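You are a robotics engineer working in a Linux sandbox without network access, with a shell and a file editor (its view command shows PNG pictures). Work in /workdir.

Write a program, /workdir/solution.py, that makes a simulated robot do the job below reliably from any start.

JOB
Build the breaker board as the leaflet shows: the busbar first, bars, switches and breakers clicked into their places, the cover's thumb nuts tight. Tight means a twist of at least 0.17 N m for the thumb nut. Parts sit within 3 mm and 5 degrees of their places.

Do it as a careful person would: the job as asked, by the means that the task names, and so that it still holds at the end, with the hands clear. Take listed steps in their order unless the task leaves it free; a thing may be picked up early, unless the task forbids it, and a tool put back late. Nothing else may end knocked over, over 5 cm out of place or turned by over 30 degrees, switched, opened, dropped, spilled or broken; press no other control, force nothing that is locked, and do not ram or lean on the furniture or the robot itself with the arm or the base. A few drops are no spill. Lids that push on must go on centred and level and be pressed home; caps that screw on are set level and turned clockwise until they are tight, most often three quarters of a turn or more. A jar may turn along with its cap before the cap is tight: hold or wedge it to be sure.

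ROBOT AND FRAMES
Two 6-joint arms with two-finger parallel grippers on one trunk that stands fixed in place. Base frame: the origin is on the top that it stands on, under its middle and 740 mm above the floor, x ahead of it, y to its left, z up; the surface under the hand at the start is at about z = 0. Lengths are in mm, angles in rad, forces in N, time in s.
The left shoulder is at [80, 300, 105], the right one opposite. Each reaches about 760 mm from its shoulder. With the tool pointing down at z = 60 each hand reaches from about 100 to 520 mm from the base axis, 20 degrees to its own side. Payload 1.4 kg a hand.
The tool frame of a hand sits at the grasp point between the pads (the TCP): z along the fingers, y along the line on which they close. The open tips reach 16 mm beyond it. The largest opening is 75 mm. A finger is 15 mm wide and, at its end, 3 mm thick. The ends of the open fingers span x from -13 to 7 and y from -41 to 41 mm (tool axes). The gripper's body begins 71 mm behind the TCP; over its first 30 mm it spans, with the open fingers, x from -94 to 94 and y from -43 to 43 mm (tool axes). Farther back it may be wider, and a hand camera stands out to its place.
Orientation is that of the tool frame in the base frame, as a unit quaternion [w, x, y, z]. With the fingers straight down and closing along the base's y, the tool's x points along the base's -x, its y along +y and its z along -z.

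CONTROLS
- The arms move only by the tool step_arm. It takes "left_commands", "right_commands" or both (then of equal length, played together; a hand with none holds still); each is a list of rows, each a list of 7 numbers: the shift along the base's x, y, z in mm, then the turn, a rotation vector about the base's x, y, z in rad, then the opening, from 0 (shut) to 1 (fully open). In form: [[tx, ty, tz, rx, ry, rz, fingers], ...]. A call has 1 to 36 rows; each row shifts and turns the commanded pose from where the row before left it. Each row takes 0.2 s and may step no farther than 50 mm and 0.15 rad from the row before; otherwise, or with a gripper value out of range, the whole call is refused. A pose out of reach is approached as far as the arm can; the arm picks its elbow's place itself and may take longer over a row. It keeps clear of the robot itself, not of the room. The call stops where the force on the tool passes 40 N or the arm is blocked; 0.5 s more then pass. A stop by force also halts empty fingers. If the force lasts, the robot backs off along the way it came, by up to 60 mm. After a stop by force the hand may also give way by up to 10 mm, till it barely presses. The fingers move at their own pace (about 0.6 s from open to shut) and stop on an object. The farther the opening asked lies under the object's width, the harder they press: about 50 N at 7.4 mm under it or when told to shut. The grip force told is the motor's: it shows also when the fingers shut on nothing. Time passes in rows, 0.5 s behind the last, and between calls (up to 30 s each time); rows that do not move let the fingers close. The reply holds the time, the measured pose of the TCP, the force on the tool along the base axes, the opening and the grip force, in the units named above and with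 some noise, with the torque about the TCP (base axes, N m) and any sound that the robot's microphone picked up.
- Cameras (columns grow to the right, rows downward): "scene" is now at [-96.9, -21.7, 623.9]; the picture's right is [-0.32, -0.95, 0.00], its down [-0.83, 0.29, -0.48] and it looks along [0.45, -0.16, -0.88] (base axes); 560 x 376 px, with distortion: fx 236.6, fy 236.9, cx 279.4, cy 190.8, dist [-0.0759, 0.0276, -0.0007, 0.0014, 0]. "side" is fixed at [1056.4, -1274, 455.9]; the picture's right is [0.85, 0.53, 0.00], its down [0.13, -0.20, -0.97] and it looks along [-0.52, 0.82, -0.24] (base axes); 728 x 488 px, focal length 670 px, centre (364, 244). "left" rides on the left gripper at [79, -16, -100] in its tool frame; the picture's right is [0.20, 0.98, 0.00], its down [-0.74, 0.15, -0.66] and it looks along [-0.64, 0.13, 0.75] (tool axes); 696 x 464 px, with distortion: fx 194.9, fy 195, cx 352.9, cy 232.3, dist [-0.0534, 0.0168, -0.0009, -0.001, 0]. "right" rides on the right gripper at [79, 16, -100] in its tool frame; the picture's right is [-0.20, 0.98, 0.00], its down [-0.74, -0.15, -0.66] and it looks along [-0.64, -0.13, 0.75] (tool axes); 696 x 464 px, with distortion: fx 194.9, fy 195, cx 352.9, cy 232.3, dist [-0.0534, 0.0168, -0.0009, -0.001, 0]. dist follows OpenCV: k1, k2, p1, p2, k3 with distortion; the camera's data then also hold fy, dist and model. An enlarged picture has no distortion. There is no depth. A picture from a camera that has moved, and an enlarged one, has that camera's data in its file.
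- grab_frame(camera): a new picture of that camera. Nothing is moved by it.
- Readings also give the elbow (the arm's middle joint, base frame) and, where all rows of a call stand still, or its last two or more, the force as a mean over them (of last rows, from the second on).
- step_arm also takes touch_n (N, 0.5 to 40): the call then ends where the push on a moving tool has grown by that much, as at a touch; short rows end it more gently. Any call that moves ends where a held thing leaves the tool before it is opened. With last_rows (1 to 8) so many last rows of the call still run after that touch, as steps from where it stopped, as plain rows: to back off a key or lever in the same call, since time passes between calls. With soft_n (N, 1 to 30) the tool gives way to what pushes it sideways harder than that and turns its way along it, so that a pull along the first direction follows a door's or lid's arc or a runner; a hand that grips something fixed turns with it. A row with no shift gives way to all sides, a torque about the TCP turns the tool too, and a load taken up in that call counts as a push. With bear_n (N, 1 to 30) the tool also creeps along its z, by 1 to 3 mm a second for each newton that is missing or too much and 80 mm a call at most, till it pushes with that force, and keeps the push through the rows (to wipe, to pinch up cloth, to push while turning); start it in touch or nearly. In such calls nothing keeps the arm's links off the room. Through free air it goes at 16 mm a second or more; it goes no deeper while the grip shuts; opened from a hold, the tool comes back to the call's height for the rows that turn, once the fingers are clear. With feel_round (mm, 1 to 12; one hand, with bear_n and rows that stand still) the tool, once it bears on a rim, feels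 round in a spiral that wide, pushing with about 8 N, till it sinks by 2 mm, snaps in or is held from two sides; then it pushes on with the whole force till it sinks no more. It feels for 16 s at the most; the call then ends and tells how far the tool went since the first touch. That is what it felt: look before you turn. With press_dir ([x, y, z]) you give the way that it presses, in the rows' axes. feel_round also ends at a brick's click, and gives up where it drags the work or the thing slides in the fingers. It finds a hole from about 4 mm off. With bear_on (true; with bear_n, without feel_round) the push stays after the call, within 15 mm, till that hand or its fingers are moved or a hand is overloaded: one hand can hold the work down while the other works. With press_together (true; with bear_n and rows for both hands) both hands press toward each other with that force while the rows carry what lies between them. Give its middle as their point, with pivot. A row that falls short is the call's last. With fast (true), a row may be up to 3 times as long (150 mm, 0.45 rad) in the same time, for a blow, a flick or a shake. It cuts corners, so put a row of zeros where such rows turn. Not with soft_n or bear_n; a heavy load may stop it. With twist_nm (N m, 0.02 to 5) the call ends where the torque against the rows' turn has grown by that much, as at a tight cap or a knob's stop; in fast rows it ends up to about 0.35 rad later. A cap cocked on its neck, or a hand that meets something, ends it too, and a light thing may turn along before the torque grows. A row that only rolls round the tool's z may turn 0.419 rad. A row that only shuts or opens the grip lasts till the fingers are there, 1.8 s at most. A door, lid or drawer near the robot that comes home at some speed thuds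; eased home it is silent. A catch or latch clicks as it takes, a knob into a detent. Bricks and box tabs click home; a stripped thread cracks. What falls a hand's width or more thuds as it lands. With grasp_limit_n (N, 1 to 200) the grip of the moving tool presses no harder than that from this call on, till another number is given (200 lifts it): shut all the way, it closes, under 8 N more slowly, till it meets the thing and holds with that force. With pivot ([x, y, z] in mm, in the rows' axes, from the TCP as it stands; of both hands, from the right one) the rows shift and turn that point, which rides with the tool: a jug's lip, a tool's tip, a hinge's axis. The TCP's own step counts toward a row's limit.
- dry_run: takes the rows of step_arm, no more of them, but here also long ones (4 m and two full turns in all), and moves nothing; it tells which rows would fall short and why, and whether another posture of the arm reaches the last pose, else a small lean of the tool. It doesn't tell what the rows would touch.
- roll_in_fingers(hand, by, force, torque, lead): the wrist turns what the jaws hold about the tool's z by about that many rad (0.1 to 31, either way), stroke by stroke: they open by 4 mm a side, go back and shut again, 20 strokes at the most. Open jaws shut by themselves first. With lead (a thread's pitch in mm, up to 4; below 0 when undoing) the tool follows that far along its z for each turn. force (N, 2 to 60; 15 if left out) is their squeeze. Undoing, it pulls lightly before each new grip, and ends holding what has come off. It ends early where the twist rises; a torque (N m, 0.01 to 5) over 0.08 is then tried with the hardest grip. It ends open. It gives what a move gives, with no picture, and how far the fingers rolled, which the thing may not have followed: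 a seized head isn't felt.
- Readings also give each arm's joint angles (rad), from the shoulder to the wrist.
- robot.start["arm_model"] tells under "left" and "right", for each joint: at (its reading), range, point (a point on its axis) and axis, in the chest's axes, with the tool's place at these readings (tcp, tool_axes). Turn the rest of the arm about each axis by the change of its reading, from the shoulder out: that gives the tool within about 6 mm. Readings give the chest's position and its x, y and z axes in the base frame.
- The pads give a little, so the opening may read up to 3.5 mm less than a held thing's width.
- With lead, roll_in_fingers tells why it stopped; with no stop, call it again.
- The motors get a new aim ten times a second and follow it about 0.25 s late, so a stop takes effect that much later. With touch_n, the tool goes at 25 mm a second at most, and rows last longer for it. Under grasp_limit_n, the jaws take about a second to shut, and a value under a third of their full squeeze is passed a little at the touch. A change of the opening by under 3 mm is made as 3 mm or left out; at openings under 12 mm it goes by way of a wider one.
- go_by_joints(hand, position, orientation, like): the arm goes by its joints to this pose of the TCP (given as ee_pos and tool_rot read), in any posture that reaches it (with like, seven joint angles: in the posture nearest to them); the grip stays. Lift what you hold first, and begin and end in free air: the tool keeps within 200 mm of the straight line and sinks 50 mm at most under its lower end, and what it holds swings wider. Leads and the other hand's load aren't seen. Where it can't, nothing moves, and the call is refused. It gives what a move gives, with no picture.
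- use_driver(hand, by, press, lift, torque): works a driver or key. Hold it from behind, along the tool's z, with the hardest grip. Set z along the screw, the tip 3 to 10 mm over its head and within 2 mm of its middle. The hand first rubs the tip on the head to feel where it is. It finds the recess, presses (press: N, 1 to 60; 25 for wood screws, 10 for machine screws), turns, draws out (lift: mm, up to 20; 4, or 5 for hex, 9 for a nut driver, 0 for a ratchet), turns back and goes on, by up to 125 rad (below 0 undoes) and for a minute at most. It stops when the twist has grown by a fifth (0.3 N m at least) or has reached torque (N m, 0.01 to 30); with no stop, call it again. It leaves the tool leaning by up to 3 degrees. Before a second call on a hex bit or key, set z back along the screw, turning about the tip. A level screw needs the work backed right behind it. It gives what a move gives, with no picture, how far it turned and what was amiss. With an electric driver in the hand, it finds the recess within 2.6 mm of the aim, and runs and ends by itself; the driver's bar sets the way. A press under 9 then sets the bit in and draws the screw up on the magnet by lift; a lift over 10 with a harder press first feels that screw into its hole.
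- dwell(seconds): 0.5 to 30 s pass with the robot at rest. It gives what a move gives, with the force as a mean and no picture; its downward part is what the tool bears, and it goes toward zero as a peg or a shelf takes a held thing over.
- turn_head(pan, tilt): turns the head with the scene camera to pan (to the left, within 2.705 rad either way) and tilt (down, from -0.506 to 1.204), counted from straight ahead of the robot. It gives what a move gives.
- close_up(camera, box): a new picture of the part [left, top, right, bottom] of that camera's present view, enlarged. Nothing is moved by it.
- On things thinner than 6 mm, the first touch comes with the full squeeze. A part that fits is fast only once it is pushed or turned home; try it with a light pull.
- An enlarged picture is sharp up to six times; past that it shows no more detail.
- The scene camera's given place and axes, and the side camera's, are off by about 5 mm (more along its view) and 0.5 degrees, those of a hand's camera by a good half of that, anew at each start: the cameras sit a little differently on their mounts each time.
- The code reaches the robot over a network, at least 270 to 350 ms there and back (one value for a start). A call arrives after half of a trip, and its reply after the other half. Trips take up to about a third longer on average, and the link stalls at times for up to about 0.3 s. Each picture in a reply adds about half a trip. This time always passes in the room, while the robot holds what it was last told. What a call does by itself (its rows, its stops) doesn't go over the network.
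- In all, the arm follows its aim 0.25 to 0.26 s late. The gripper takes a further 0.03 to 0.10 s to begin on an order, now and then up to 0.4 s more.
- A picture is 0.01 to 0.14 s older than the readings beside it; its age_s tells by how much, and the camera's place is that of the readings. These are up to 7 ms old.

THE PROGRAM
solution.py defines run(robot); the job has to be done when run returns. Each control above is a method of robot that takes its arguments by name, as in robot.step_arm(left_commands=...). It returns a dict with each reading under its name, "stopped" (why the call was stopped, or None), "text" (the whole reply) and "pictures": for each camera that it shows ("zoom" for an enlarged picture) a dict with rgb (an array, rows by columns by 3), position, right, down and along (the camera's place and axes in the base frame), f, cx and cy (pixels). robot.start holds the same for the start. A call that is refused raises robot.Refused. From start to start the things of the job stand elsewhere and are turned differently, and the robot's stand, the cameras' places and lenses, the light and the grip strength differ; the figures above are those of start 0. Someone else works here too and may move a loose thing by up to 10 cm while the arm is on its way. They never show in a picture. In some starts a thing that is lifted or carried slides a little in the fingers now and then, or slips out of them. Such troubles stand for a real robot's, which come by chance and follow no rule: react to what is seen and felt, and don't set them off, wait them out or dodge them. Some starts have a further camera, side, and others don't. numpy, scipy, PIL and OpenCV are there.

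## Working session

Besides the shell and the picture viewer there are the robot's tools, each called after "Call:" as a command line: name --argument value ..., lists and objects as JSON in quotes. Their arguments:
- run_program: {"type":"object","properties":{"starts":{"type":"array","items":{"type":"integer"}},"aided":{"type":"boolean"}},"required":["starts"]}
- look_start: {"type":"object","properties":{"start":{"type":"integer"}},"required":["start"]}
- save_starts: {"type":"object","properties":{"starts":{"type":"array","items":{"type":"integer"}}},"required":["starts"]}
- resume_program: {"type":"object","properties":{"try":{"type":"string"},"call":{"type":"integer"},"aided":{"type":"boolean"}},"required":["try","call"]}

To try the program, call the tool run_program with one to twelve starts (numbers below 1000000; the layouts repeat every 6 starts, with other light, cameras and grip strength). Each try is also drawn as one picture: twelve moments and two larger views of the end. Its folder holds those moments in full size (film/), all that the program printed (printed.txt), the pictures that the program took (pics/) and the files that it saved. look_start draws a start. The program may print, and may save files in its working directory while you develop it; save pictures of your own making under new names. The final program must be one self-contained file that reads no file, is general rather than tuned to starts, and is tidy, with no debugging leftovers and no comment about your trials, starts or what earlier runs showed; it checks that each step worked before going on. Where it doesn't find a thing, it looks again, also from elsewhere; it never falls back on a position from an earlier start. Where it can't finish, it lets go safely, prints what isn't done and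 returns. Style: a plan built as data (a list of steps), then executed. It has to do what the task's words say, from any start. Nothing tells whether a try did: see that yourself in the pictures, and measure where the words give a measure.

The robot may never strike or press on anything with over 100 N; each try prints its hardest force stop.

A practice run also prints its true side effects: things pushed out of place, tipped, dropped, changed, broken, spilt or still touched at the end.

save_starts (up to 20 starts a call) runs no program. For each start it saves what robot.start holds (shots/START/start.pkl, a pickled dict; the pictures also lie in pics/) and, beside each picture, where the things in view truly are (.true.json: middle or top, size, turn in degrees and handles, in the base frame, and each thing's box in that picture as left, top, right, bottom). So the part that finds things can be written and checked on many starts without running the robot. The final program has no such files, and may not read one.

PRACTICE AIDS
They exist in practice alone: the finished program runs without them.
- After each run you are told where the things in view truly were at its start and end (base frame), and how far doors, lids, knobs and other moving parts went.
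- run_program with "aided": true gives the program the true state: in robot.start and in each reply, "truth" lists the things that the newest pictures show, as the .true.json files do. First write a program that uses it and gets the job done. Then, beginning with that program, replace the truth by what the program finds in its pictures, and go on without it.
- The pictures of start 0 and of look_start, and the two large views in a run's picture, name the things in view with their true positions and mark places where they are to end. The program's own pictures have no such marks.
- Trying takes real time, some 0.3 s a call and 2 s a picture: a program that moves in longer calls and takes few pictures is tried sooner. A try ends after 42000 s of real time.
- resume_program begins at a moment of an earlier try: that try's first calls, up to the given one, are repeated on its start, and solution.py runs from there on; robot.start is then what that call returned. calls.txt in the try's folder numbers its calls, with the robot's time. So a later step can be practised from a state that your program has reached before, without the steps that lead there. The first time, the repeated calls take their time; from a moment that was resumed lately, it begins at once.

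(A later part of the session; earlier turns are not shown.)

Call:
run_program --starts '[300,301,302,303,304,305,306,307,308,309,310,311]'

```text
start 300: the program ran to its end; ended at 1835 s after 1051 calls; force stops 0; side effects: none; picture: runs/055_start300/film.png
truly, at the start (base frame, mm): comb busbar middle [437.0, -408.0, 10.0], turned -21.0 degrees; breaker board cover middle [661.0, -305.0, 41.0], turned -43.0 degrees; blue neutral bar middle [491.0, -336.0, 10.0], turned -57.0 degrees; green earth bar middle [594.0, -419.0, 10.0], turned -34.0 degrees; black main switch middle [326.0, 147.0, 37.0], turned -11.0 degrees; orange safety switch middle [213.0, -238.0, 37.0], turned -66.0 degrees; red breaker middle [219.0, -54.0, 37.0], turned -54.0 degrees; yellow breaker middle [360.0, 1.0, 37.0], turned -58.0 degrees; yellow breaker middle [123.0, 44.0, 37.0], turned -71.0 degrees; blue breaker middle [126.0, -107.0, 37.0], turned -72.0 degrees; blue breaker middle [220.0, 194.0, 37.0], turned -43.0 degrees; green breaker middle [335.0, 50.0, 37.0], turned -49.0 degrees; thumb nut middle [300.0, -280.0, 9.0], turned -62.0 degrees; thumb nut middle [367.0, -284.0, 9.0], turned -48.0 degrees; torch middle [297.0, 410.0, 22.0], turned -25.0 degrees; leaflet middle [639.0, 34.0, 133.0], turned -44.0 degrees
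truly, at the end (base frame, mm): comb busbar middle [385.0, -182.0, 14.0], turned -45.0 degrees; breaker board cover middle [411.0, -155.0, 55.0], turned -45.0 degrees; blue neutral bar middle [421.0, -76.0, 28.0], turned -45.0 degrees; green earth bar middle [489.0, -144.0, 28.0], turned -45.0 degrees; black main switch middle [359.0, -105.0, 62.0], turned -45.0 degrees; orange safety switch middle [385.0, -130.0, 62.0], turned -45.0 degrees; red breaker middle [404.0, -149.0, 62.0], turned -45.0 degrees; yellow breaker middle [416.0, -162.0, 62.0], turned -45.0 degrees; yellow breaker middle [429.0, -175.0, 62.0], turned -45.0 degrees; blue breaker middle [442.0, -187.0, 62.0], turned -45.0 degrees; blue breaker middle [455.0, -200.0, 62.0], turned -45.0 degrees; green breaker middle [467.0, -213.0, 62.0], turned -45.0 degrees; thumb nut middle [294.0, -127.0, 86.0], turned -35.0 degrees; thumb nut middle [526.0, -184.0, 86.0], turned -164.0 degrees; torch middle [297.0, 410.0, 22.0], turned -25.0 degrees; leaflet middle [639.0, 34.0, 133.0], turned -44.0 degrees
A nut is tight at 0.33 N m.
A nut is tight at 0.34 N m.
The board is built.

start 301: the program ran to its end; ended at 1947 s after 1118 calls; force stops 1, the hardest at 42 N; side effects: none; picture: runs/055_start301/film.png
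truly, at the start (base frame, mm): comb busbar middle [339.0, -476.0, 10.0], turned -59.0 degrees; breaker board cover middle [636.0, -340.0, 41.0], turned -42.0 degrees; blue neutral bar middle [468.0, -399.0, 10.0], turned -45.0 degrees; green earth bar middle [534.0, -513.0, 10.0], turned -39.0 degrees; black main switch middle [251.0, 72.0, 37.0], turned -30.0 degrees; orange safety switch middle [128.0, -158.0, 37.0], turned -37.0 degrees; red breaker middle [36.0, -86.0, 37.0], turned -53.0 degrees; yellow breaker middle [200.0, -57.0, 37.0], turned -27.0 degrees; yellow breaker middle [59.0, 113.0, 37.0], turned -73.0 degrees; blue breaker middle [240.0, -100.0, 37.0], turned -28.0 degrees; blue breaker middle [111.0, -2.0, 37.0], turned -29.0 degrees; green breaker middle [184.0, 124.0, 37.0], turned -67.0 degrees; thumb nut middle [266.0, -270.0, 9.0], turned -37.0 degrees; thumb nut middle [320.0, -323.0, 9.0], turned -39.0 degrees; torch middle [262.0, 375.0, 22.0], turned -25.0 degrees; leaflet middle [648.0, -26.0, 133.0], turned -46.0 degrees
truly, at the end (base frame, mm): comb busbar middle [348.0, -217.0, 14.0], turned -45.0 degrees; breaker board cover middle [375.0, -190.0, 55.0], turned -45.0 degrees; blue neutral bar middle [386.0, -112.0, 28.0], turned -45.0 degrees; green earth bar middle [454.0, -180.0, 28.0], turned -45.0 degrees; black main switch middle [324.0, -140.0, 62.0], turned -45.0 degrees; orange safety switch middle [349.0, -165.0, 62.0], turned -45.0 degrees; red breaker middle [368.0, -185.0, 62.0], turned -45.0 degrees; yellow breaker middle [381.0, -197.0, 62.0], turned -45.0 degrees; yellow breaker middle [394.0, -210.0, 62.0], turned -45.0 degrees; blue breaker middle [419.0, -235.0, 62.0], turned -45.0 degrees; blue breaker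 middle [407.0, -223.0, 62.0], turned -45.0 degrees; green breaker middle [432.0, -248.0, 62.0], turned -45.0 degrees; thumb nut middle [491.0, -219.0, 86.0], turned -161.0 degrees; thumb nut middle [259.0, -163.0, 86.0], turned -126.0 degrees; torch middle [262.0, 375.0, 22.0], turned -25.0 degrees; leaflet middle [648.0, -26.0, 133.0], turned -46.0 degrees
Setback: a part has slipped out of the fingers.
Setback: a part has slipped out of the fingers.
Setback: the red breaker has not come up with the fingers.
A nut is tight at 0.37 N m.
A nut is tight at 0.33 N m.
The board is built.

start 302: the program ran to its end; ended at 1929 s after 1096 calls; force stops 0; side effects: none; picture: runs/055_start302/film.png
truly, at the start (base frame, mm): comb busbar middle [376.0, -443.0, 10.0], turned -40.0 degrees; breaker board cover middle [665.0, -325.0, 41.0], turned -51.0 degrees; blue neutral bar middle [430.0, -337.0, 10.0], turned -37.0 degrees; green earth bar middle [556.0, -447.0, 10.0], turned -52.0 degrees; black main switch middle [261.0, 43.0, 37.0], turned -41.0 degrees; orange safety switch middle [213.0, -216.0, 37.0], turned -62.0 degrees; red breaker middle [110.0, 21.0, 37.0], turned -65.0 degrees; yellow breaker middle [375.0, 37.0, 37.0], turned -46.0 degrees; yellow breaker middle [58.0, 90.0, 37.0], turned -66.0 degrees; blue breaker middle [153.0, -20.0, 37.0], turned -31.0 degrees; blue breaker middle [278.0, 195.0, 37.0], turned -63.0 degrees; green breaker middle [354.0, 105.0, 37.0], turned -45.0 degrees; thumb nut middle [288.0, -248.0, 9.0], turned -64.0 degrees; thumb nut middle [353.0, -311.0, 9.0], turned -60.0 degrees; torch middle [297.0, 410.0, 22.0], turned -25.0 degrees; leaflet middle [638.0, 48.0, 133.0], turned -46.0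 degrees
truly, at the end (base frame, mm): comb busbar middle [384.0, -181.0, 14.0], turned -45.0 degrees; breaker board cover middle [411.0, -155.0, 55.0], turned -45.0 degrees; blue neutral bar middle [421.0, -76.0, 28.0], turned -45.0 degrees; green earth bar middle [489.0, -144.0, 28.0], turned -45.0 degrees; black main switch middle [359.0, -105.0, 62.0], turned -45.0 degrees; orange safety switch middle [385.0, -130.0, 62.0], turned -45.0 degrees; red breaker middle [404.0, -149.0, 62.0], turned -45.0 degrees; yellow breaker middle [416.0, -162.0, 62.0], turned -45.0 degrees; yellow breaker middle [429.0, -175.0, 62.0], turned -45.0 degrees; blue breaker middle [442.0, -187.0, 62.0], turned -45.0 degrees; blue breaker middle [455.0, -200.0, 62.0], turned -45.0 degrees; green breaker middle [467.0, -213.0, 62.0], turned -45.0 degrees; thumb nut middle [294.0, -127.0, 86.0], turned -72.0 degrees; thumb nut middle [526.0, -184.0, 86.0], turned -137.0 degrees; torch middle [297.0, 410.0, 22.0], turned -25.0 degrees; leaflet middle [638.0, 48.0, 133.0], turned -46.0 degrees
A nut is tight at 0.33 N m.
A nut is tight at 0.35 N m.
The board is built.

start 303: the program ran to its end; ended at 5737 s after 2413 calls; force stops 0; side effects: none; picture: runs/055_start303/film.png
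truly, at the start (base frame, mm): comb busbar middle [418.0, -408.0, 10.0], turned -59.0 degrees; breaker board cover middle [700.0, -302.0, 41.0], turned -52.0 degrees; blue neutral bar middle [506.0, -327.0, 10.0], turned -72.0 degrees; green earth bar middle [575.0, -491.0, 10.0], turned -14.0 degrees; black main switch middle [353.0, 155.0, 37.0], turned -73.0 degrees; orange safety switch middle [176.0, -94.0, 37.0], turned -67.0 degrees; red breaker middle [133.0, 23.0, 37.0], turned -64.0 degrees; yellow breaker middle [402.0, 74.0, 37.0], turned -40.0 degrees; yellow breaker middle [84.0, -78.0, 37.0], turned -41.0 degrees; blue breaker middle [240.0, 24.0, 37.0], turned -28.0 degrees; blue breaker middle [120.0, 130.0, 37.0], turned -67.0 degrees; green breaker middle [202.0, 101.0, 37.0], turned -59.0 degrees; thumb nut middle [259.0, -195.0, 9.0], turned -23.0 degrees; thumb nut middle [280.0, -247.0, 9.0], turned -27.0 degrees; torch middle [297.0, 410.0, 22.0], turned -25.0 degrees; leaflet middle [656.0, 61.0, 133.0], turned -46.0 degrees
truly, at the end (base frame, mm): comb busbar middle [384.0, -181.0, 14.0], turned -45.0 degrees; breaker board cover middle [411.0, -155.0, 55.0], turned -45.0 degrees; blue neutral bar middle [421.0, -76.0, 28.0], turned -45.0 degrees; green earth bar middle [489.0, -144.0, 28.0], turned -45.0 degrees; black main switch middle [359.0, -105.0, 62.0], turned -45.0 degrees; orange safety switch middle [385.0, -130.0, 62.0], turned -45.0 degrees; red breaker middle [404.0, -149.0, 62.0], turned -45.0 degrees; yellow breaker middle [429.0, -175.0, 62.0], turned -45.0 degrees; yellow breaker middle [416.0, -162.0, 62.0], turned -45.0 degrees; blue breaker middle [442.0, -187.0, 62.0], turned -45.0 degrees; blue breaker middle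 [455.0, -200.0, 62.0], turned -45.0 degrees; green breaker middle [467.0, -213.0, 62.0], turned -45.0 degrees; thumb nut middle [259.0, -195.0, 9.0], turned -23.0 degrees; thumb nut middle [295.0, -127.0, 86.0], turned 121.0 degrees; torch middle [297.0, 410.0, 22.0], turned -25.0 degrees; leaflet middle [656.0, 61.0, 133.0], turned -46.0 degrees
Setback: the board is not seen from the hand.
Setback: the green earth bar is not where it was.
Setback: the hand does not reach there.
Setback: a part has slipped out of the fingers.
Setback: a part has slipped out of the fingers.
Setback: a part has slipped out of the fingers.
Setback: a part has slipped out of the fingers.
Setback: the nut does not get tight.
Setback: the nut does not get tight.
Setback: the nut does not get tight.
Setback: the nut does not get tight.
Setback: the nut does not get tight.
Setback: the nut does not get tight.
Setback: the nut does not get tight.
Setback: the nut does not get tight.
Setback: the nut does not get tight.
Setback: the nut does not get tight.
Setback: the nut does not get tight.
Not done, since the nut does not get tight: thumb nut, thumb nut

start 304: the program ran to its end; ended at 1895 s after 1097 calls; force stops 0; side effects: none; picture: runs/055_start304/film.png
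truly, at the start (base frame, mm): comb busbar middle [410.0, -455.0, 10.0], turned -76.0 degrees; breaker board cover middle [675.0, -326.0, 41.0], turned -45.0 degrees; blue neutral bar middle [496.0, -322.0, 10.0], turned -52.0 degrees; green earth bar middle [567.0, -396.0, 10.0], turned -73.0 degrees; black main switch middle [302.0, 95.0, 37.0], turned -63.0 degrees; orange safety switch middle [176.0, -131.0, 37.0], turned -34.0 degrees; red breaker middle [117.0, 18.0, 37.0], turned -65.0 degrees; yellow breaker middle [347.0, 23.0, 37.0], turned -73.0 degrees; yellow breaker middle [67.0, 110.0, 37.0], turned -11.0 degrees; blue breaker middle [97.0, -111.0, 37.0], turned -46.0 degrees; blue breaker middle [166.0, -4.0, 37.0], turned -43.0 degrees; green breaker middle [213.0, 140.0, 37.0], turned -41.0 degrees; thumb nut middle [275.0, -78.0, 9.0], turned -57.0 degrees; thumb nut middle [297.0, -233.0, 9.0], turned -47.0 degrees; torch middle [297.0, 410.0, 22.0], turned -25.0 degrees; leaflet middle [700.0, -44.0, 133.0], turned -47.0 degrees
truly, at the end (base frame, mm): comb busbar middle [384.0, -181.0, 14.0], turned -45.0 degrees; breaker board cover middle [410.0, -155.0, 55.0], turned -45.0 degrees; blue neutral bar middle [421.0, -76.0, 28.0], turned -45.0 degrees; green earth bar middle [489.0, -144.0, 28.0], turned -45.0 degrees; black main switch middle [359.0, -105.0, 62.0], turned -45.0 degrees; orange safety switch middle [385.0, -130.0, 62.0], turned -45.0 degrees; red breaker middle [404.0, -149.0, 62.0], turned -45.0 degrees; yellow breaker middle [416.0, -162.0, 62.0], turned -45.0 degrees; yellow breaker middle [429.0, -175.0, 62.0], turned -45.0 degrees; blue breaker middle [455.0, -200.0, 62.0], turned -45.0 degrees; blue breaker middle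 [442.0, -187.0, 62.0], turned -45.0 degrees; green breaker middle [467.0, -213.0, 62.0], turned -45.0 degrees; thumb nut middle [526.0, -184.0, 86.0], turned -69.0 degrees; thumb nut middle [294.0, -127.0, 86.0], turned -3.0 degrees; torch middle [297.0, 410.0, 22.0], turned -25.0 degrees
A nut is tight at 0.37 N m.
A nut is tight at 0.34 N m.
The board is built.

start 305: the program ran to its end; ended at 1973 s after 1127 calls; force stops 0; side effects: none; picture: runs/055_start305/film.png
truly, at the start (base frame, mm): comb busbar middle [472.0, -414.0, 10.0], turned -22.0 degrees; breaker board cover middle [673.0, -363.0, 41.0], turned -47.0 degrees; blue neutral bar middle [502.0, -354.0, 10.0], turned -45.0 degrees; green earth bar middle [596.0, -449.0, 10.0], turned -49.0 degrees; black main switch middle [388.0, 103.0, 37.0], turned -14.0 degrees; orange safety switch middle [193.0, -221.0, 37.0], turned -75.0 degrees; red breaker middle [133.0, 12.0, 37.0], turned -58.0 degrees; yellow breaker middle [257.0, -43.0, 37.0], turned -45.0 degrees; yellow breaker middle [49.0, 95.0, 37.0], turned -30.0 degrees; blue breaker middle [189.0, -6.0, 37.0], turned -47.0 degrees; blue breaker middle [135.0, 103.0, 37.0], turned -60.0 degrees; green breaker middle [243.0, 146.0, 37.0], turned -74.0 degrees; thumb nut middle [302.0, -237.0, 9.0], turned -45.0 degrees; thumb nut middle [323.0, -296.0, 9.0], turned -54.0 degrees; torch middle [297.0, 410.0, 22.0], turned -25.0 degrees; leaflet middle [739.0, -100.0, 133.0], turned -49.0 degrees
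truly, at the end (base frame, mm): comb busbar middle [384.0, -181.0, 14.0], turned -45.0 degrees; breaker board cover middle [410.0, -155.0, 55.0], turned -45.0 degrees; blue neutral bar middle [421.0, -76.0, 28.0], turned -45.0 degrees; green earth bar middle [489.0, -144.0, 28.0], turned -45.0 degrees; black main switch middle [359.0, -105.0, 62.0], turned -45.0 degrees; orange safety switch middle [385.0, -130.0, 62.0], turned -45.0 degrees; red breaker middle [404.0, -149.0, 62.0], turned -45.0 degrees; yellow breaker middle [416.0, -162.0, 62.0], turned -45.0 degrees; yellow breaker middle [429.0, -175.0, 62.0], turned -45.0 degrees; blue breaker middle [442.0, -187.0, 62.0], turned -45.0 degrees; blue breaker middle [455.0, -200.0, 62.0], turned -45.0 degrees; green breaker middle [467.0, -213.0, 62.0], turned -45.0 degrees; thumb nut middle [526.0, -184.0, 86.0], turned -148.0 degrees; thumb nut middle [294.0, -127.0, 86.0], turned -47.0 degrees; torch middle [297.0, 410.0, 22.0], turned -25.0 degrees
Setback: the blue neutral bar is not where it was.
A nut is tight at 0.35 N m.
A nut is tight at 0.33 N m.
The board is built.

start 306: the program ran to its end; ended at 1874 s after 1073 calls; force stops 1, the hardest at 40 N; side effects: none; picture: runs/055_start306/film.png
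truly, at the start (base frame, mm): comb busbar middle [437.0, -408.0, 10.0], turned -21.0 degrees; breaker board cover middle [661.0, -305.0, 41.0], turned -43.0 degrees; blue neutral bar middle [491.0, -336.0, 10.0], turned -57.0 degrees; green earth bar middle [594.0, -419.0, 10.0], turned -34.0 degrees; black main switch middle [326.0, 147.0, 37.0], turned -11.0 degrees; orange safety switch middle [213.0, -238.0, 37.0], turned -66.0 degrees; red breaker middle [219.0, -54.0, 37.0], turned -54.0 degrees; yellow breaker middle [360.0, 1.0, 37.0], turned -58.0 degrees; yellow breaker middle [123.0, 44.0, 37.0], turned -71.0 degrees; blue breaker middle [126.0, -107.0, 37.0], turned -72.0 degrees; blue breaker middle [220.0, 194.0, 37.0], turned -43.0 degrees; green breaker middle [335.0, 50.0, 37.0], turned -49.0 degrees; thumb nut middle [300.0, -280.0, 9.0], turned -62.0 degrees; thumb nut middle [367.0, -284.0, 9.0], turned -48.0 degrees; torch middle [297.0, 410.0, 22.0], turned -25.0 degrees; leaflet middle [639.0, 34.0, 133.0], turned -44.0 degrees
truly, at the end (base frame, mm): comb busbar middle [384.0, -182.0, 14.0], turned -45.0 degrees; breaker board cover middle [411.0, -155.0, 55.0], turned -45.0 degrees; blue neutral bar middle [421.0, -76.0, 28.0], turned -44.0 degrees; green earth bar middle [489.0, -144.0, 28.0], turned -45.0 degrees; black main switch middle [359.0, -105.0, 62.0], turned -45.0 degrees; orange safety switch middle [385.0, -130.0, 62.0], turned -45.0 degrees; red breaker middle [404.0, -149.0, 62.0], turned -45.0 degrees; yellow breaker middle [416.0, -162.0, 62.0], turned -45.0 degrees; yellow breaker middle [429.0, -175.0, 62.0], turned -45.0 degrees; blue breaker middle [442.0, -187.0, 62.0], turned -45.0 degrees; blue breaker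 middle [455.0, -200.0, 62.0], turned -45.0 degrees; green breaker middle [467.0, -213.0, 62.0], turned -45.0 degrees; thumb nut middle [294.0, -127.0, 86.0], turned -41.0 degrees; thumb nut middle [526.0, -184.0, 86.0], turned -176.0 degrees; torch middle [297.0, 410.0, 22.0], turned -25.0 degrees; leaflet middle [639.0, 34.0, 133.0], turned -44.0 degrees
Setback: the arm was stopped on its way.
A nut is tight at 0.35 N m.
A nut is tight at 0.38 N m.
The board is built.

start 307: the program ran to its end; ended at 1744 s after 1000 calls; force stops 0; side effects: none; picture: runs/055_start307/film.png
truly, at the start (base frame, mm): comb busbar middle [339.0, -476.0, 10.0], turned -59.0 degrees; breaker board cover middle [636.0, -340.0, 41.0], turned -42.0 degrees; blue neutral bar middle [468.0, -399.0, 10.0], turned -45.0 degrees; green earth bar middle [534.0, -513.0, 10.0], turned -39.0 degrees; black main switch middle [251.0, 72.0, 37.0], turned -30.0 degrees; orange safety switch middle [128.0, -158.0, 37.0], turned -37.0 degrees; red breaker middle [36.0, -86.0, 37.0], turned -53.0 degrees; yellow breaker middle [200.0, -57.0, 37.0], turned -27.0 degrees; yellow breaker middle [59.0, 113.0, 37.0], turned -73.0 degrees; blue breaker middle [240.0, -100.0, 37.0], turned -28.0 degrees; blue breaker middle [111.0, -2.0, 37.0], turned -29.0 degrees; green breaker middle [184.0, 124.0, 37.0], turned -67.0 degrees; thumb nut middle [266.0, -270.0, 9.0], turned -37.0 degrees; thumb nut middle [320.0, -323.0, 9.0], turned -39.0 degrees; torch middle [262.0, 375.0, 22.0], turned -25.0 degrees; leaflet middle [648.0, -26.0, 133.0], turned -46.0 degrees
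truly, at the end (base frame, mm): comb busbar middle [349.0, -217.0, 14.0], turned -45.0 degrees; breaker board cover middle [375.0, -190.0, 55.0], turned -45.0 degrees; blue neutral bar middle [386.0, -112.0, 28.0], turned -45.0 degrees; green earth bar middle [454.0, -180.0, 28.0], turned -45.0 degrees; black main switch middle [324.0, -140.0, 62.0], turned -46.0 degrees; orange safety switch middle [349.0, -165.0, 62.0], turned -45.0 degrees; red breaker middle [368.0, -185.0, 62.0], turned -45.0 degrees; yellow breaker middle [381.0, -197.0, 62.0], turned -45.0 degrees; yellow breaker middle [394.0, -210.0, 62.0], turned -45.0 degrees; blue breaker middle [419.0, -235.0, 62.0], turned -45.0 degrees; blue breaker middle [407.0, -223.0, 62.0], turned -45.0 degrees; green breaker middle [432.0, -248.0, 62.0], turned -45.0 degrees; thumb nut middle [259.0, -163.0, 86.0], turned 14.0 degrees; thumb nut middle [491.0, -219.0, 86.0], turned -130.0 degrees; torch middle [262.0, 375.0, 22.0], turned -25.0 degrees; leaflet middle [648.0, -26.0, 133.0], turned -46.0 degrees
A nut is tight at 0.37 N m.
A nut is tight at 0.33 N m.
The board is built.

start 308: the program ran to its end; ended at 1780 s after 1013 calls; force stops 0; side effects: none; picture: runs/055_start308/film.png
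truly, at the start (base frame, mm): comb busbar middle [376.0, -443.0, 10.0], turned -40.0 degrees; breaker board cover middle [665.0, -325.0, 41.0], turned -51.0 degrees; blue neutral bar middle [430.0, -337.0, 10.0], turned -37.0 degrees; green earth bar middle [556.0, -447.0, 10.0], turned -52.0 degrees; black main switch middle [261.0, 43.0, 37.0], turned -41.0 degrees; orange safety switch middle [213.0, -216.0, 37.0], turned -62.0 degrees; red breaker middle [110.0, 21.0, 37.0], turned -65.0 degrees; yellow breaker middle [375.0, 37.0, 37.0], turned -46.0 degrees; yellow breaker middle [58.0, 90.0, 37.0], turned -66.0 degrees; blue breaker middle [153.0, -20.0, 37.0], turned -31.0 degrees; blue breaker middle [278.0, 195.0, 37.0], turned -63.0 degrees; green breaker middle [354.0, 105.0, 37.0], turned -45.0 degrees; thumb nut middle [288.0, -248.0, 9.0], turned -64.0 degrees; thumb nut middle [353.0, -311.0, 9.0], turned -60.0 degrees; torch middle [297.0, 410.0, 22.0], turned -25.0 degrees; leaflet middle [638.0, 48.0, 133.0], turned -46.0 degrees
truly, at the end (base frame, mm): comb busbar middle [384.0, -181.0, 14.0], turned -45.0 degrees; breaker board cover middle [411.0, -155.0, 55.0], turned -45.0 degrees; blue neutral bar middle [421.0, -76.0, 28.0], turned -45.0 degrees; green earth bar middle [489.0, -144.0, 28.0], turned -45.0 degrees; black main switch middle [359.0, -105.0, 62.0], turned -45.0 degrees; orange safety switch middle [385.0, -130.0, 62.0], turned -45.0 degrees; red breaker middle [404.0, -149.0, 62.0], turned -45.0 degrees; yellow breaker middle [416.0, -162.0, 62.0], turned -45.0 degrees; yellow breaker middle [429.0, -175.0, 62.0], turned -45.0 degrees; blue breaker middle [442.0, -187.0, 62.0], turned -45.0 degrees; blue breaker middle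 [455.0, -200.0, 62.0], turned -45.0 degrees; green breaker middle [467.0, -213.0, 62.0], turned -45.0 degrees; thumb nut middle [294.0, -127.0, 86.0], turned -73.0 degrees; thumb nut middle [526.0, -184.0, 86.0], turned -128.0 degrees; torch middle [297.0, 410.0, 22.0], turned -25.0 degrees; leaflet middle [638.0, 48.0, 133.0], turned -46.0 degrees
Setback: the cover is not where it was.
A nut is tight at 0.34 N m.
A nut is tight at 0.34 N m.
The board is built.

start 309: the program ran to its end; ended at 2717 s after 1112 calls; force stops 0; side effects: none; picture: runs/055_start309/film.png
truly, at the start (base frame, mm): comb busbar middle [418.0, -408.0, 10.0], turned -59.0 degrees; breaker board cover middle [700.0, -302.0, 41.0], turned -52.0 degrees; blue neutral bar middle [506.0, -327.0, 10.0], turned -72.0 degrees; green earth bar middle [575.0, -491.0, 10.0], turned -14.0 degrees; black main switch middle [353.0, 155.0, 37.0], turned -73.0 degrees; orange safety switch middle [176.0, -94.0, 37.0], turned -67.0 degrees; red breaker middle [133.0, 23.0, 37.0], turned -64.0 degrees; yellow breaker middle [402.0, 74.0, 37.0], turned -40.0 degrees; yellow breaker middle [84.0, -78.0, 37.0], turned -41.0 degrees; blue breaker middle [240.0, 24.0, 37.0], turned -28.0 degrees; blue breaker middle [120.0, 130.0, 37.0], turned -67.0 degrees; green breaker middle [202.0, 101.0, 37.0], turned -59.0 degrees; thumb nut middle [259.0, -195.0, 9.0], turned -23.0 degrees; thumb nut middle [280.0, -247.0, 9.0], turned -27.0 degrees; torch middle [297.0, 410.0, 22.0], turned -25.0 degrees; leaflet middle [656.0, 61.0, 133.0], turned -46.0 degrees
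truly, at the end (base frame, mm): comb busbar middle [384.0, -181.0, 14.0], turned -45.0 degrees; breaker board cover middle [700.0, -302.0, 41.0], turned -52.0 degrees; blue neutral bar middle [421.0, -76.0, 28.0], turned -45.0 degrees; green earth bar middle [489.0, -144.0, 28.0], turned -45.0 degrees; black main switch middle [319.0, -20.0, 28.0], turned 142.0 degrees; orange safety switch middle [176.0, -94.0, 37.0], turned -67.0 degrees; red breaker middle [133.0, 23.0, 37.0], turned -64.0 degrees; yellow breaker middle [402.0, 74.0, 37.0], turned -40.0 degrees; yellow breaker middle [84.0, -78.0, 37.0], turned -41.0 degrees; blue breaker middle [240.0, 24.0, 37.0], turned -28.0 degrees; blue breaker middle [120.0, 130.0, 37.0], turned -67.0 degrees; green breaker middle [202.0, 101.0, 37.0], turned -59.0 degrees; thumb nut middle [259.0, -195.0, 9.0], turned -23.0 degrees; thumb nut middle [280.0, -247.0, 9.0], turned -27.0 degrees; torch middle [297.0, 410.0, 22.0], turned -25.0 degrees; leaflet middle [656.0, 61.0, 133.0], turned -46.0 degrees
Setback: a part has slipped out of the fingers.
Setback: no black main switch is in sight.
Setback: no black main switch is in sight.
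Setback: no black main switch is in sight.
Setback: no black main switch is in sight.
Setback: no black main switch is in sight.
Setback: no black main switch is in sight.
Setback: no black main switch is in sight.
Setback: no black main switch is in sight.
Setback: no black main switch is in sight.
Setback: no black main switch is in sight.
Setback: no black main switch is in sight.
Not done, since no black main switch is in sight: black main switch, orange safety switch, red breaker, yellow breaker, yellow breaker, blue breaker, blue breaker, green breaker, cover, thumb nut, thumb nut

start 310: the program ran to its end; ended at 1978 s after 1118 calls; force stops 0; side effects: none; picture: runs/055_start310/film.png
truly, at the start (base frame, mm): comb busbar middle [410.0, -455.0, 10.0], turned -76.0 degrees; breaker board cover middle [675.0, -326.0, 41.0], turned -45.0 degrees; blue neutral bar middle [496.0, -322.0, 10.0], turned -52.0 degrees; green earth bar middle [567.0, -396.0, 10.0], turned -73.0 degrees; black main switch middle [302.0, 95.0, 37.0], turned -63.0 degrees; orange safety switch middle [176.0, -131.0, 37.0], turned -34.0 degrees; red breaker middle [117.0, 18.0, 37.0], turned -65.0 degrees; yellow breaker middle [347.0, 23.0, 37.0], turned -73.0 degrees; yellow breaker middle [67.0, 110.0, 37.0], turned -11.0 degrees; blue breaker middle [97.0, -111.0, 37.0], turned -46.0 degrees; blue breaker middle [166.0, -4.0, 37.0], turned -43.0 degrees; green breaker middle [213.0, 140.0, 37.0], turned -41.0 degrees; thumb nut middle [275.0, -78.0, 9.0], turned -57.0 degrees; thumb nut middle [297.0, -233.0, 9.0], turned -47.0 degrees; torch middle [297.0, 410.0, 22.0], turned -25.0 degrees; leaflet middle [700.0, -44.0, 133.0], turned -47.0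 degrees
truly, at the end (base frame, mm): comb busbar middle [385.0, -181.0, 14.0], turned -45.0 degrees; breaker board cover middle [411.0, -155.0, 55.0], turned -45.0 degrees; blue neutral bar middle [421.0, -76.0, 28.0], turned -45.0 degrees; green earth bar middle [489.0, -144.0, 28.0], turned -45.0 degrees; black main switch middle [359.0, -105.0, 62.0], turned -45.0 degrees; orange safety switch middle [385.0, -130.0, 62.0], turned -45.0 degrees; red breaker middle [404.0, -149.0, 62.0], turned -45.0 degrees; yellow breaker middle [416.0, -162.0, 62.0], turned -45.0 degrees; yellow breaker middle [429.0, -175.0, 62.0], turned -45.0 degrees; blue breaker middle [455.0, -200.0, 62.0], turned -45.0 degrees; blue breaker middle [442.0, -187.0, 62.0], turned -45.0 degrees; green breaker middle [467.0, -213.0, 62.0], turned -45.0 degrees; thumb nut middle [526.0, -184.0, 86.0], turned -70.0 degrees; thumb nut middle [294.0, -127.0, 86.0], turned -18.0 degrees; torch middle [297.0, 410.0, 22.0], turned -25.0 degrees
Setback: a part has slipped out of the fingers.
A nut is tight at 0.34 N m.
A nut is tight at 0.36 N m.
The board is built.

start 311: the program ran to its end; ended at 2049 s after 1200 calls; force stops 0; side effects: none; picture: runs/055_start311/film.png
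truly, at the start (base frame, mm): comb busbar middle [472.0, -414.0, 10.0], turned -22.0 degrees; breaker board cover middle [673.0, -363.0, 41.0], turned -47.0 degrees; blue neutral bar middle [502.0, -354.0, 10.0], turned -45.0 degrees; green earth bar middle [596.0, -449.0, 10.0], turned -49.0 degrees; black main switch middle [388.0, 103.0, 37.0], turned -14.0 degrees; orange safety switch middle [193.0, -221.0, 37.0], turned -75.0 degrees; red breaker middle [133.0, 12.0, 37.0], turned -58.0 degrees; yellow breaker middle [257.0, -43.0, 37.0], turned -45.0 degrees; yellow breaker middle [49.0, 95.0, 37.0], turned -30.0 degrees; blue breaker middle [189.0, -6.0, 37.0], turned -47.0 degrees; blue breaker middle [135.0, 103.0, 37.0], turned -60.0 degrees; green breaker middle [243.0, 146.0, 37.0], turned -74.0 degrees; thumb nut middle [302.0, -237.0, 9.0], turned -45.0 degrees; thumb nut middle [323.0, -296.0, 9.0], turned -54.0 degrees; torch middle [297.0, 410.0, 22.0], turned -25.0 degrees; leaflet middle [739.0, -100.0, 133.0], turned -49.0 degrees
truly, at the end (base frame, mm): comb busbar middle [384.0, -181.0, 14.0], turned -45.0 degrees; breaker board cover middle [411.0, -155.0, 55.0], turned -45.0 degrees; blue neutral bar middle [421.0, -76.0, 28.0], turned -45.0 degrees; green earth bar middle [489.0, -144.0, 28.0], turned -45.0 degrees; black main switch middle [359.0, -105.0, 62.0], turned -45.0 degrees; orange safety switch middle [385.0, -130.0, 62.0], turned -45.0 degrees; red breaker middle [404.0, -149.0, 62.0], turned -45.0 degrees; yellow breaker middle [416.0, -162.0, 62.0], turned -45.0 degrees; yellow breaker middle [429.0, -175.0, 62.0], turned -45.0 degrees; blue breaker middle [442.0, -187.0, 62.0], turned -45.0 degrees; blue breaker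 middle [455.0, -200.0, 62.0], turned -45.0 degrees; green breaker middle [467.0, -213.0, 62.0], turned -45.0 degrees; thumb nut middle [526.0, -184.0, 86.0], turned -110.0 degrees; thumb nut middle [294.0, -127.0, 86.0], turned -74.0 degrees; torch middle [297.0, 410.0, 22.0], turned -25.0 degrees
Setback: the hand does not reach there.
Setback: the hand does not reach there.
Setback: the green earth bar does not sit well in the fingers.
A nut is tight at 0.35 N m.
A nut is tight at 0.36 N m.
The board is built.
```

```bash
cd /workdir; ls runs/055_start303 runs/055_start309/film; head -3 runs/055_start303/calls.txt; sed -n '1280,1300p' runs/055_start303/calls.txt | cut -c1-200; ls runs/055_start309/pics | grep png | sort -n | sed -n '75,135p' | tr '\n' ' '
```

```text
runs/055_start303:
calls.txt
film
film.png
pics
printed.txt
solution.py

runs/055_start309/film:
00_0s.png
01_144s.png
02_284s.png
03_597s.png
04_985s.png
05_1219s.png
06_1647s.png
07_1895s.png
08_2105s.png
09_2316s.png
10_2495s.png
11_2717s.png
1 0.2 s grab_frame
2 0.7 s close_up
3 7.4 s step_arm
1280 2119.9 s close_up
1281 2120.4 s close_up
1282 2123.6 s step_arm
1283 2124.8 s step_arm
1284 2125.1 s grab_frame
1285 2125.6 s close_up
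1286 2126.1 s close_up
1287 2129.6 s step_arm
1288 2131.3 s step_arm
1289 2133.2 s step_arm
1290 2133.5 s grab_frame
1291 2134.0 s close_up
1292 2134.5 s close_up
1293 2140.6 s step_arm
1294 2142.4 s step_arm
1295 2144.2 s step_arm
1296 2149.1 s step_arm
1297 2150.4 s turn_head
1298 2150.7 s grab_frame
1299 2151.2 s close_up
1300 2151.7 s close_up
169_right.png 170_zoom.png 177_right.png 178_zoom.png 182_left.png 183_zoom.png 185_left.png 186_zoom.png 192_left.png 193_zoom.png 195_left.png 196_zoom.png 204_left.png 205_zoom.png 210_right.png 211_zoom.png 213_right.png 214_zoom.png 222_right.png 223_zoom.png 231_scene.png 232_zoom.png 233_zoom.png 234_zoom.png 235_zoom.png 236_zoom.png 237_zoom.png 238_zoom.png 239_zoom.png 240_zoom.png 243_scene.png 244_zoom.png 245_zoom.png 246_zoom.png 247_zoom.png 248_zoom.png 249_zoom.png 250_zoom.png 251_zoom.png 252_zoom.png 255_scene.png 256_zoom.png 257_zoom.png 258_zoom.png 259_zoom.png 260_zoom.png 261_zoom.png 262_zoom.png 263_zoom.png 264_zoom.png 267_right.png 268_zoom.png 269_zoom.png 270_zoom.png 271_zoom.png 272_zoom.png 273_zoom.png 274_zoom.png 275_zoom.png 276_zoom.png 280_left.png 
```

View /workdir/runs/055_start309/film.png

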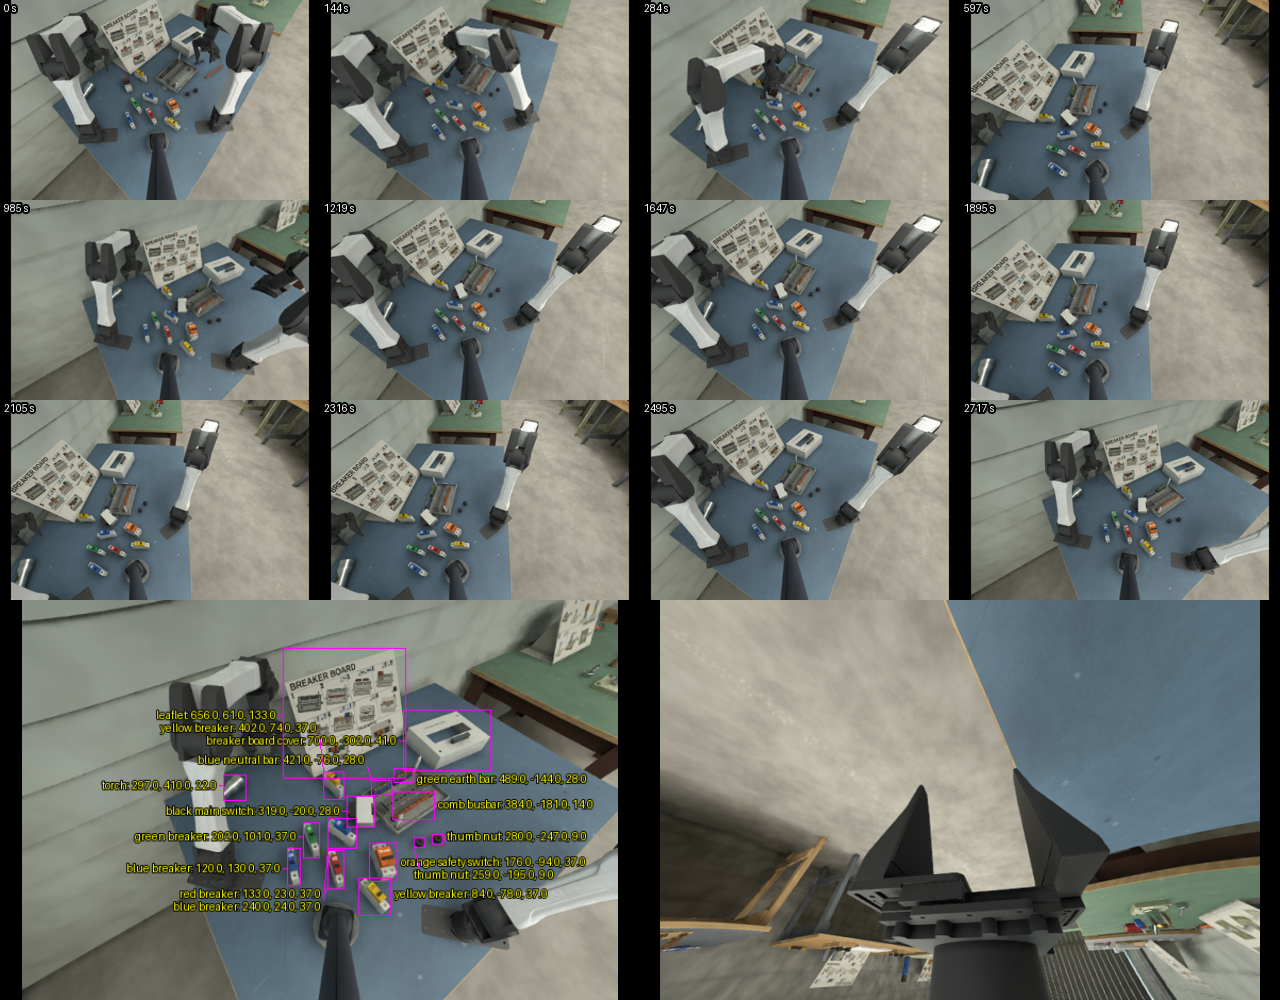

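```bash
cd /workdir && ls && md5sum solution.py && wc -l src/*.py
```

```text
__pycache__
bench.py
board.pkl
board2.pkl
board3.pkl
cal.pkl
dev.py
dump.py
exp
found12.pkl
found13.pkl
found14.pkl
found15.pkl
found16.pkl
found17.pkl
fr.npy
fr.py
fr2.py
kin_test.py
lg
mk
models_dev.py
mont.py
nutlook.py
o1.txt
o2.txt
orbit.pkl
pics
runs
shots
show.py
solution.py
solution_046.py
solution_final.py
solution_v2.py
src
src_bak1
src_bak2
src_bak3
src_bak4
src_bak5
src_bak6
src_bak7
src_bak8
src_bak9
src_old
start0
stats.py
sub.py
t.py
t10.py
t11.py
t12.py
t13.py
t2.py
t3.py
t4.py
t5.py
t6.py
t7.py
t8.py
t9.py
test_fall.py
test_fall2.py
test_find.py
test_find2.py
test_moved.py
test_plan.py
336b211c78e843177065926e4c4d881e  solution.py
   140 src/a_geom.py
   163 src/b_shape.py
   112 src/c_models.py
   133 src/cc_kinds.py
   253 src/d_view.py
   120 src/dd_find.py
   285 src/e_arm.py
   234 src/f_world.py
   293 src/g_plan.py
   324 src/h_hand.py
   164 src/i_job.py
  2221 total
```

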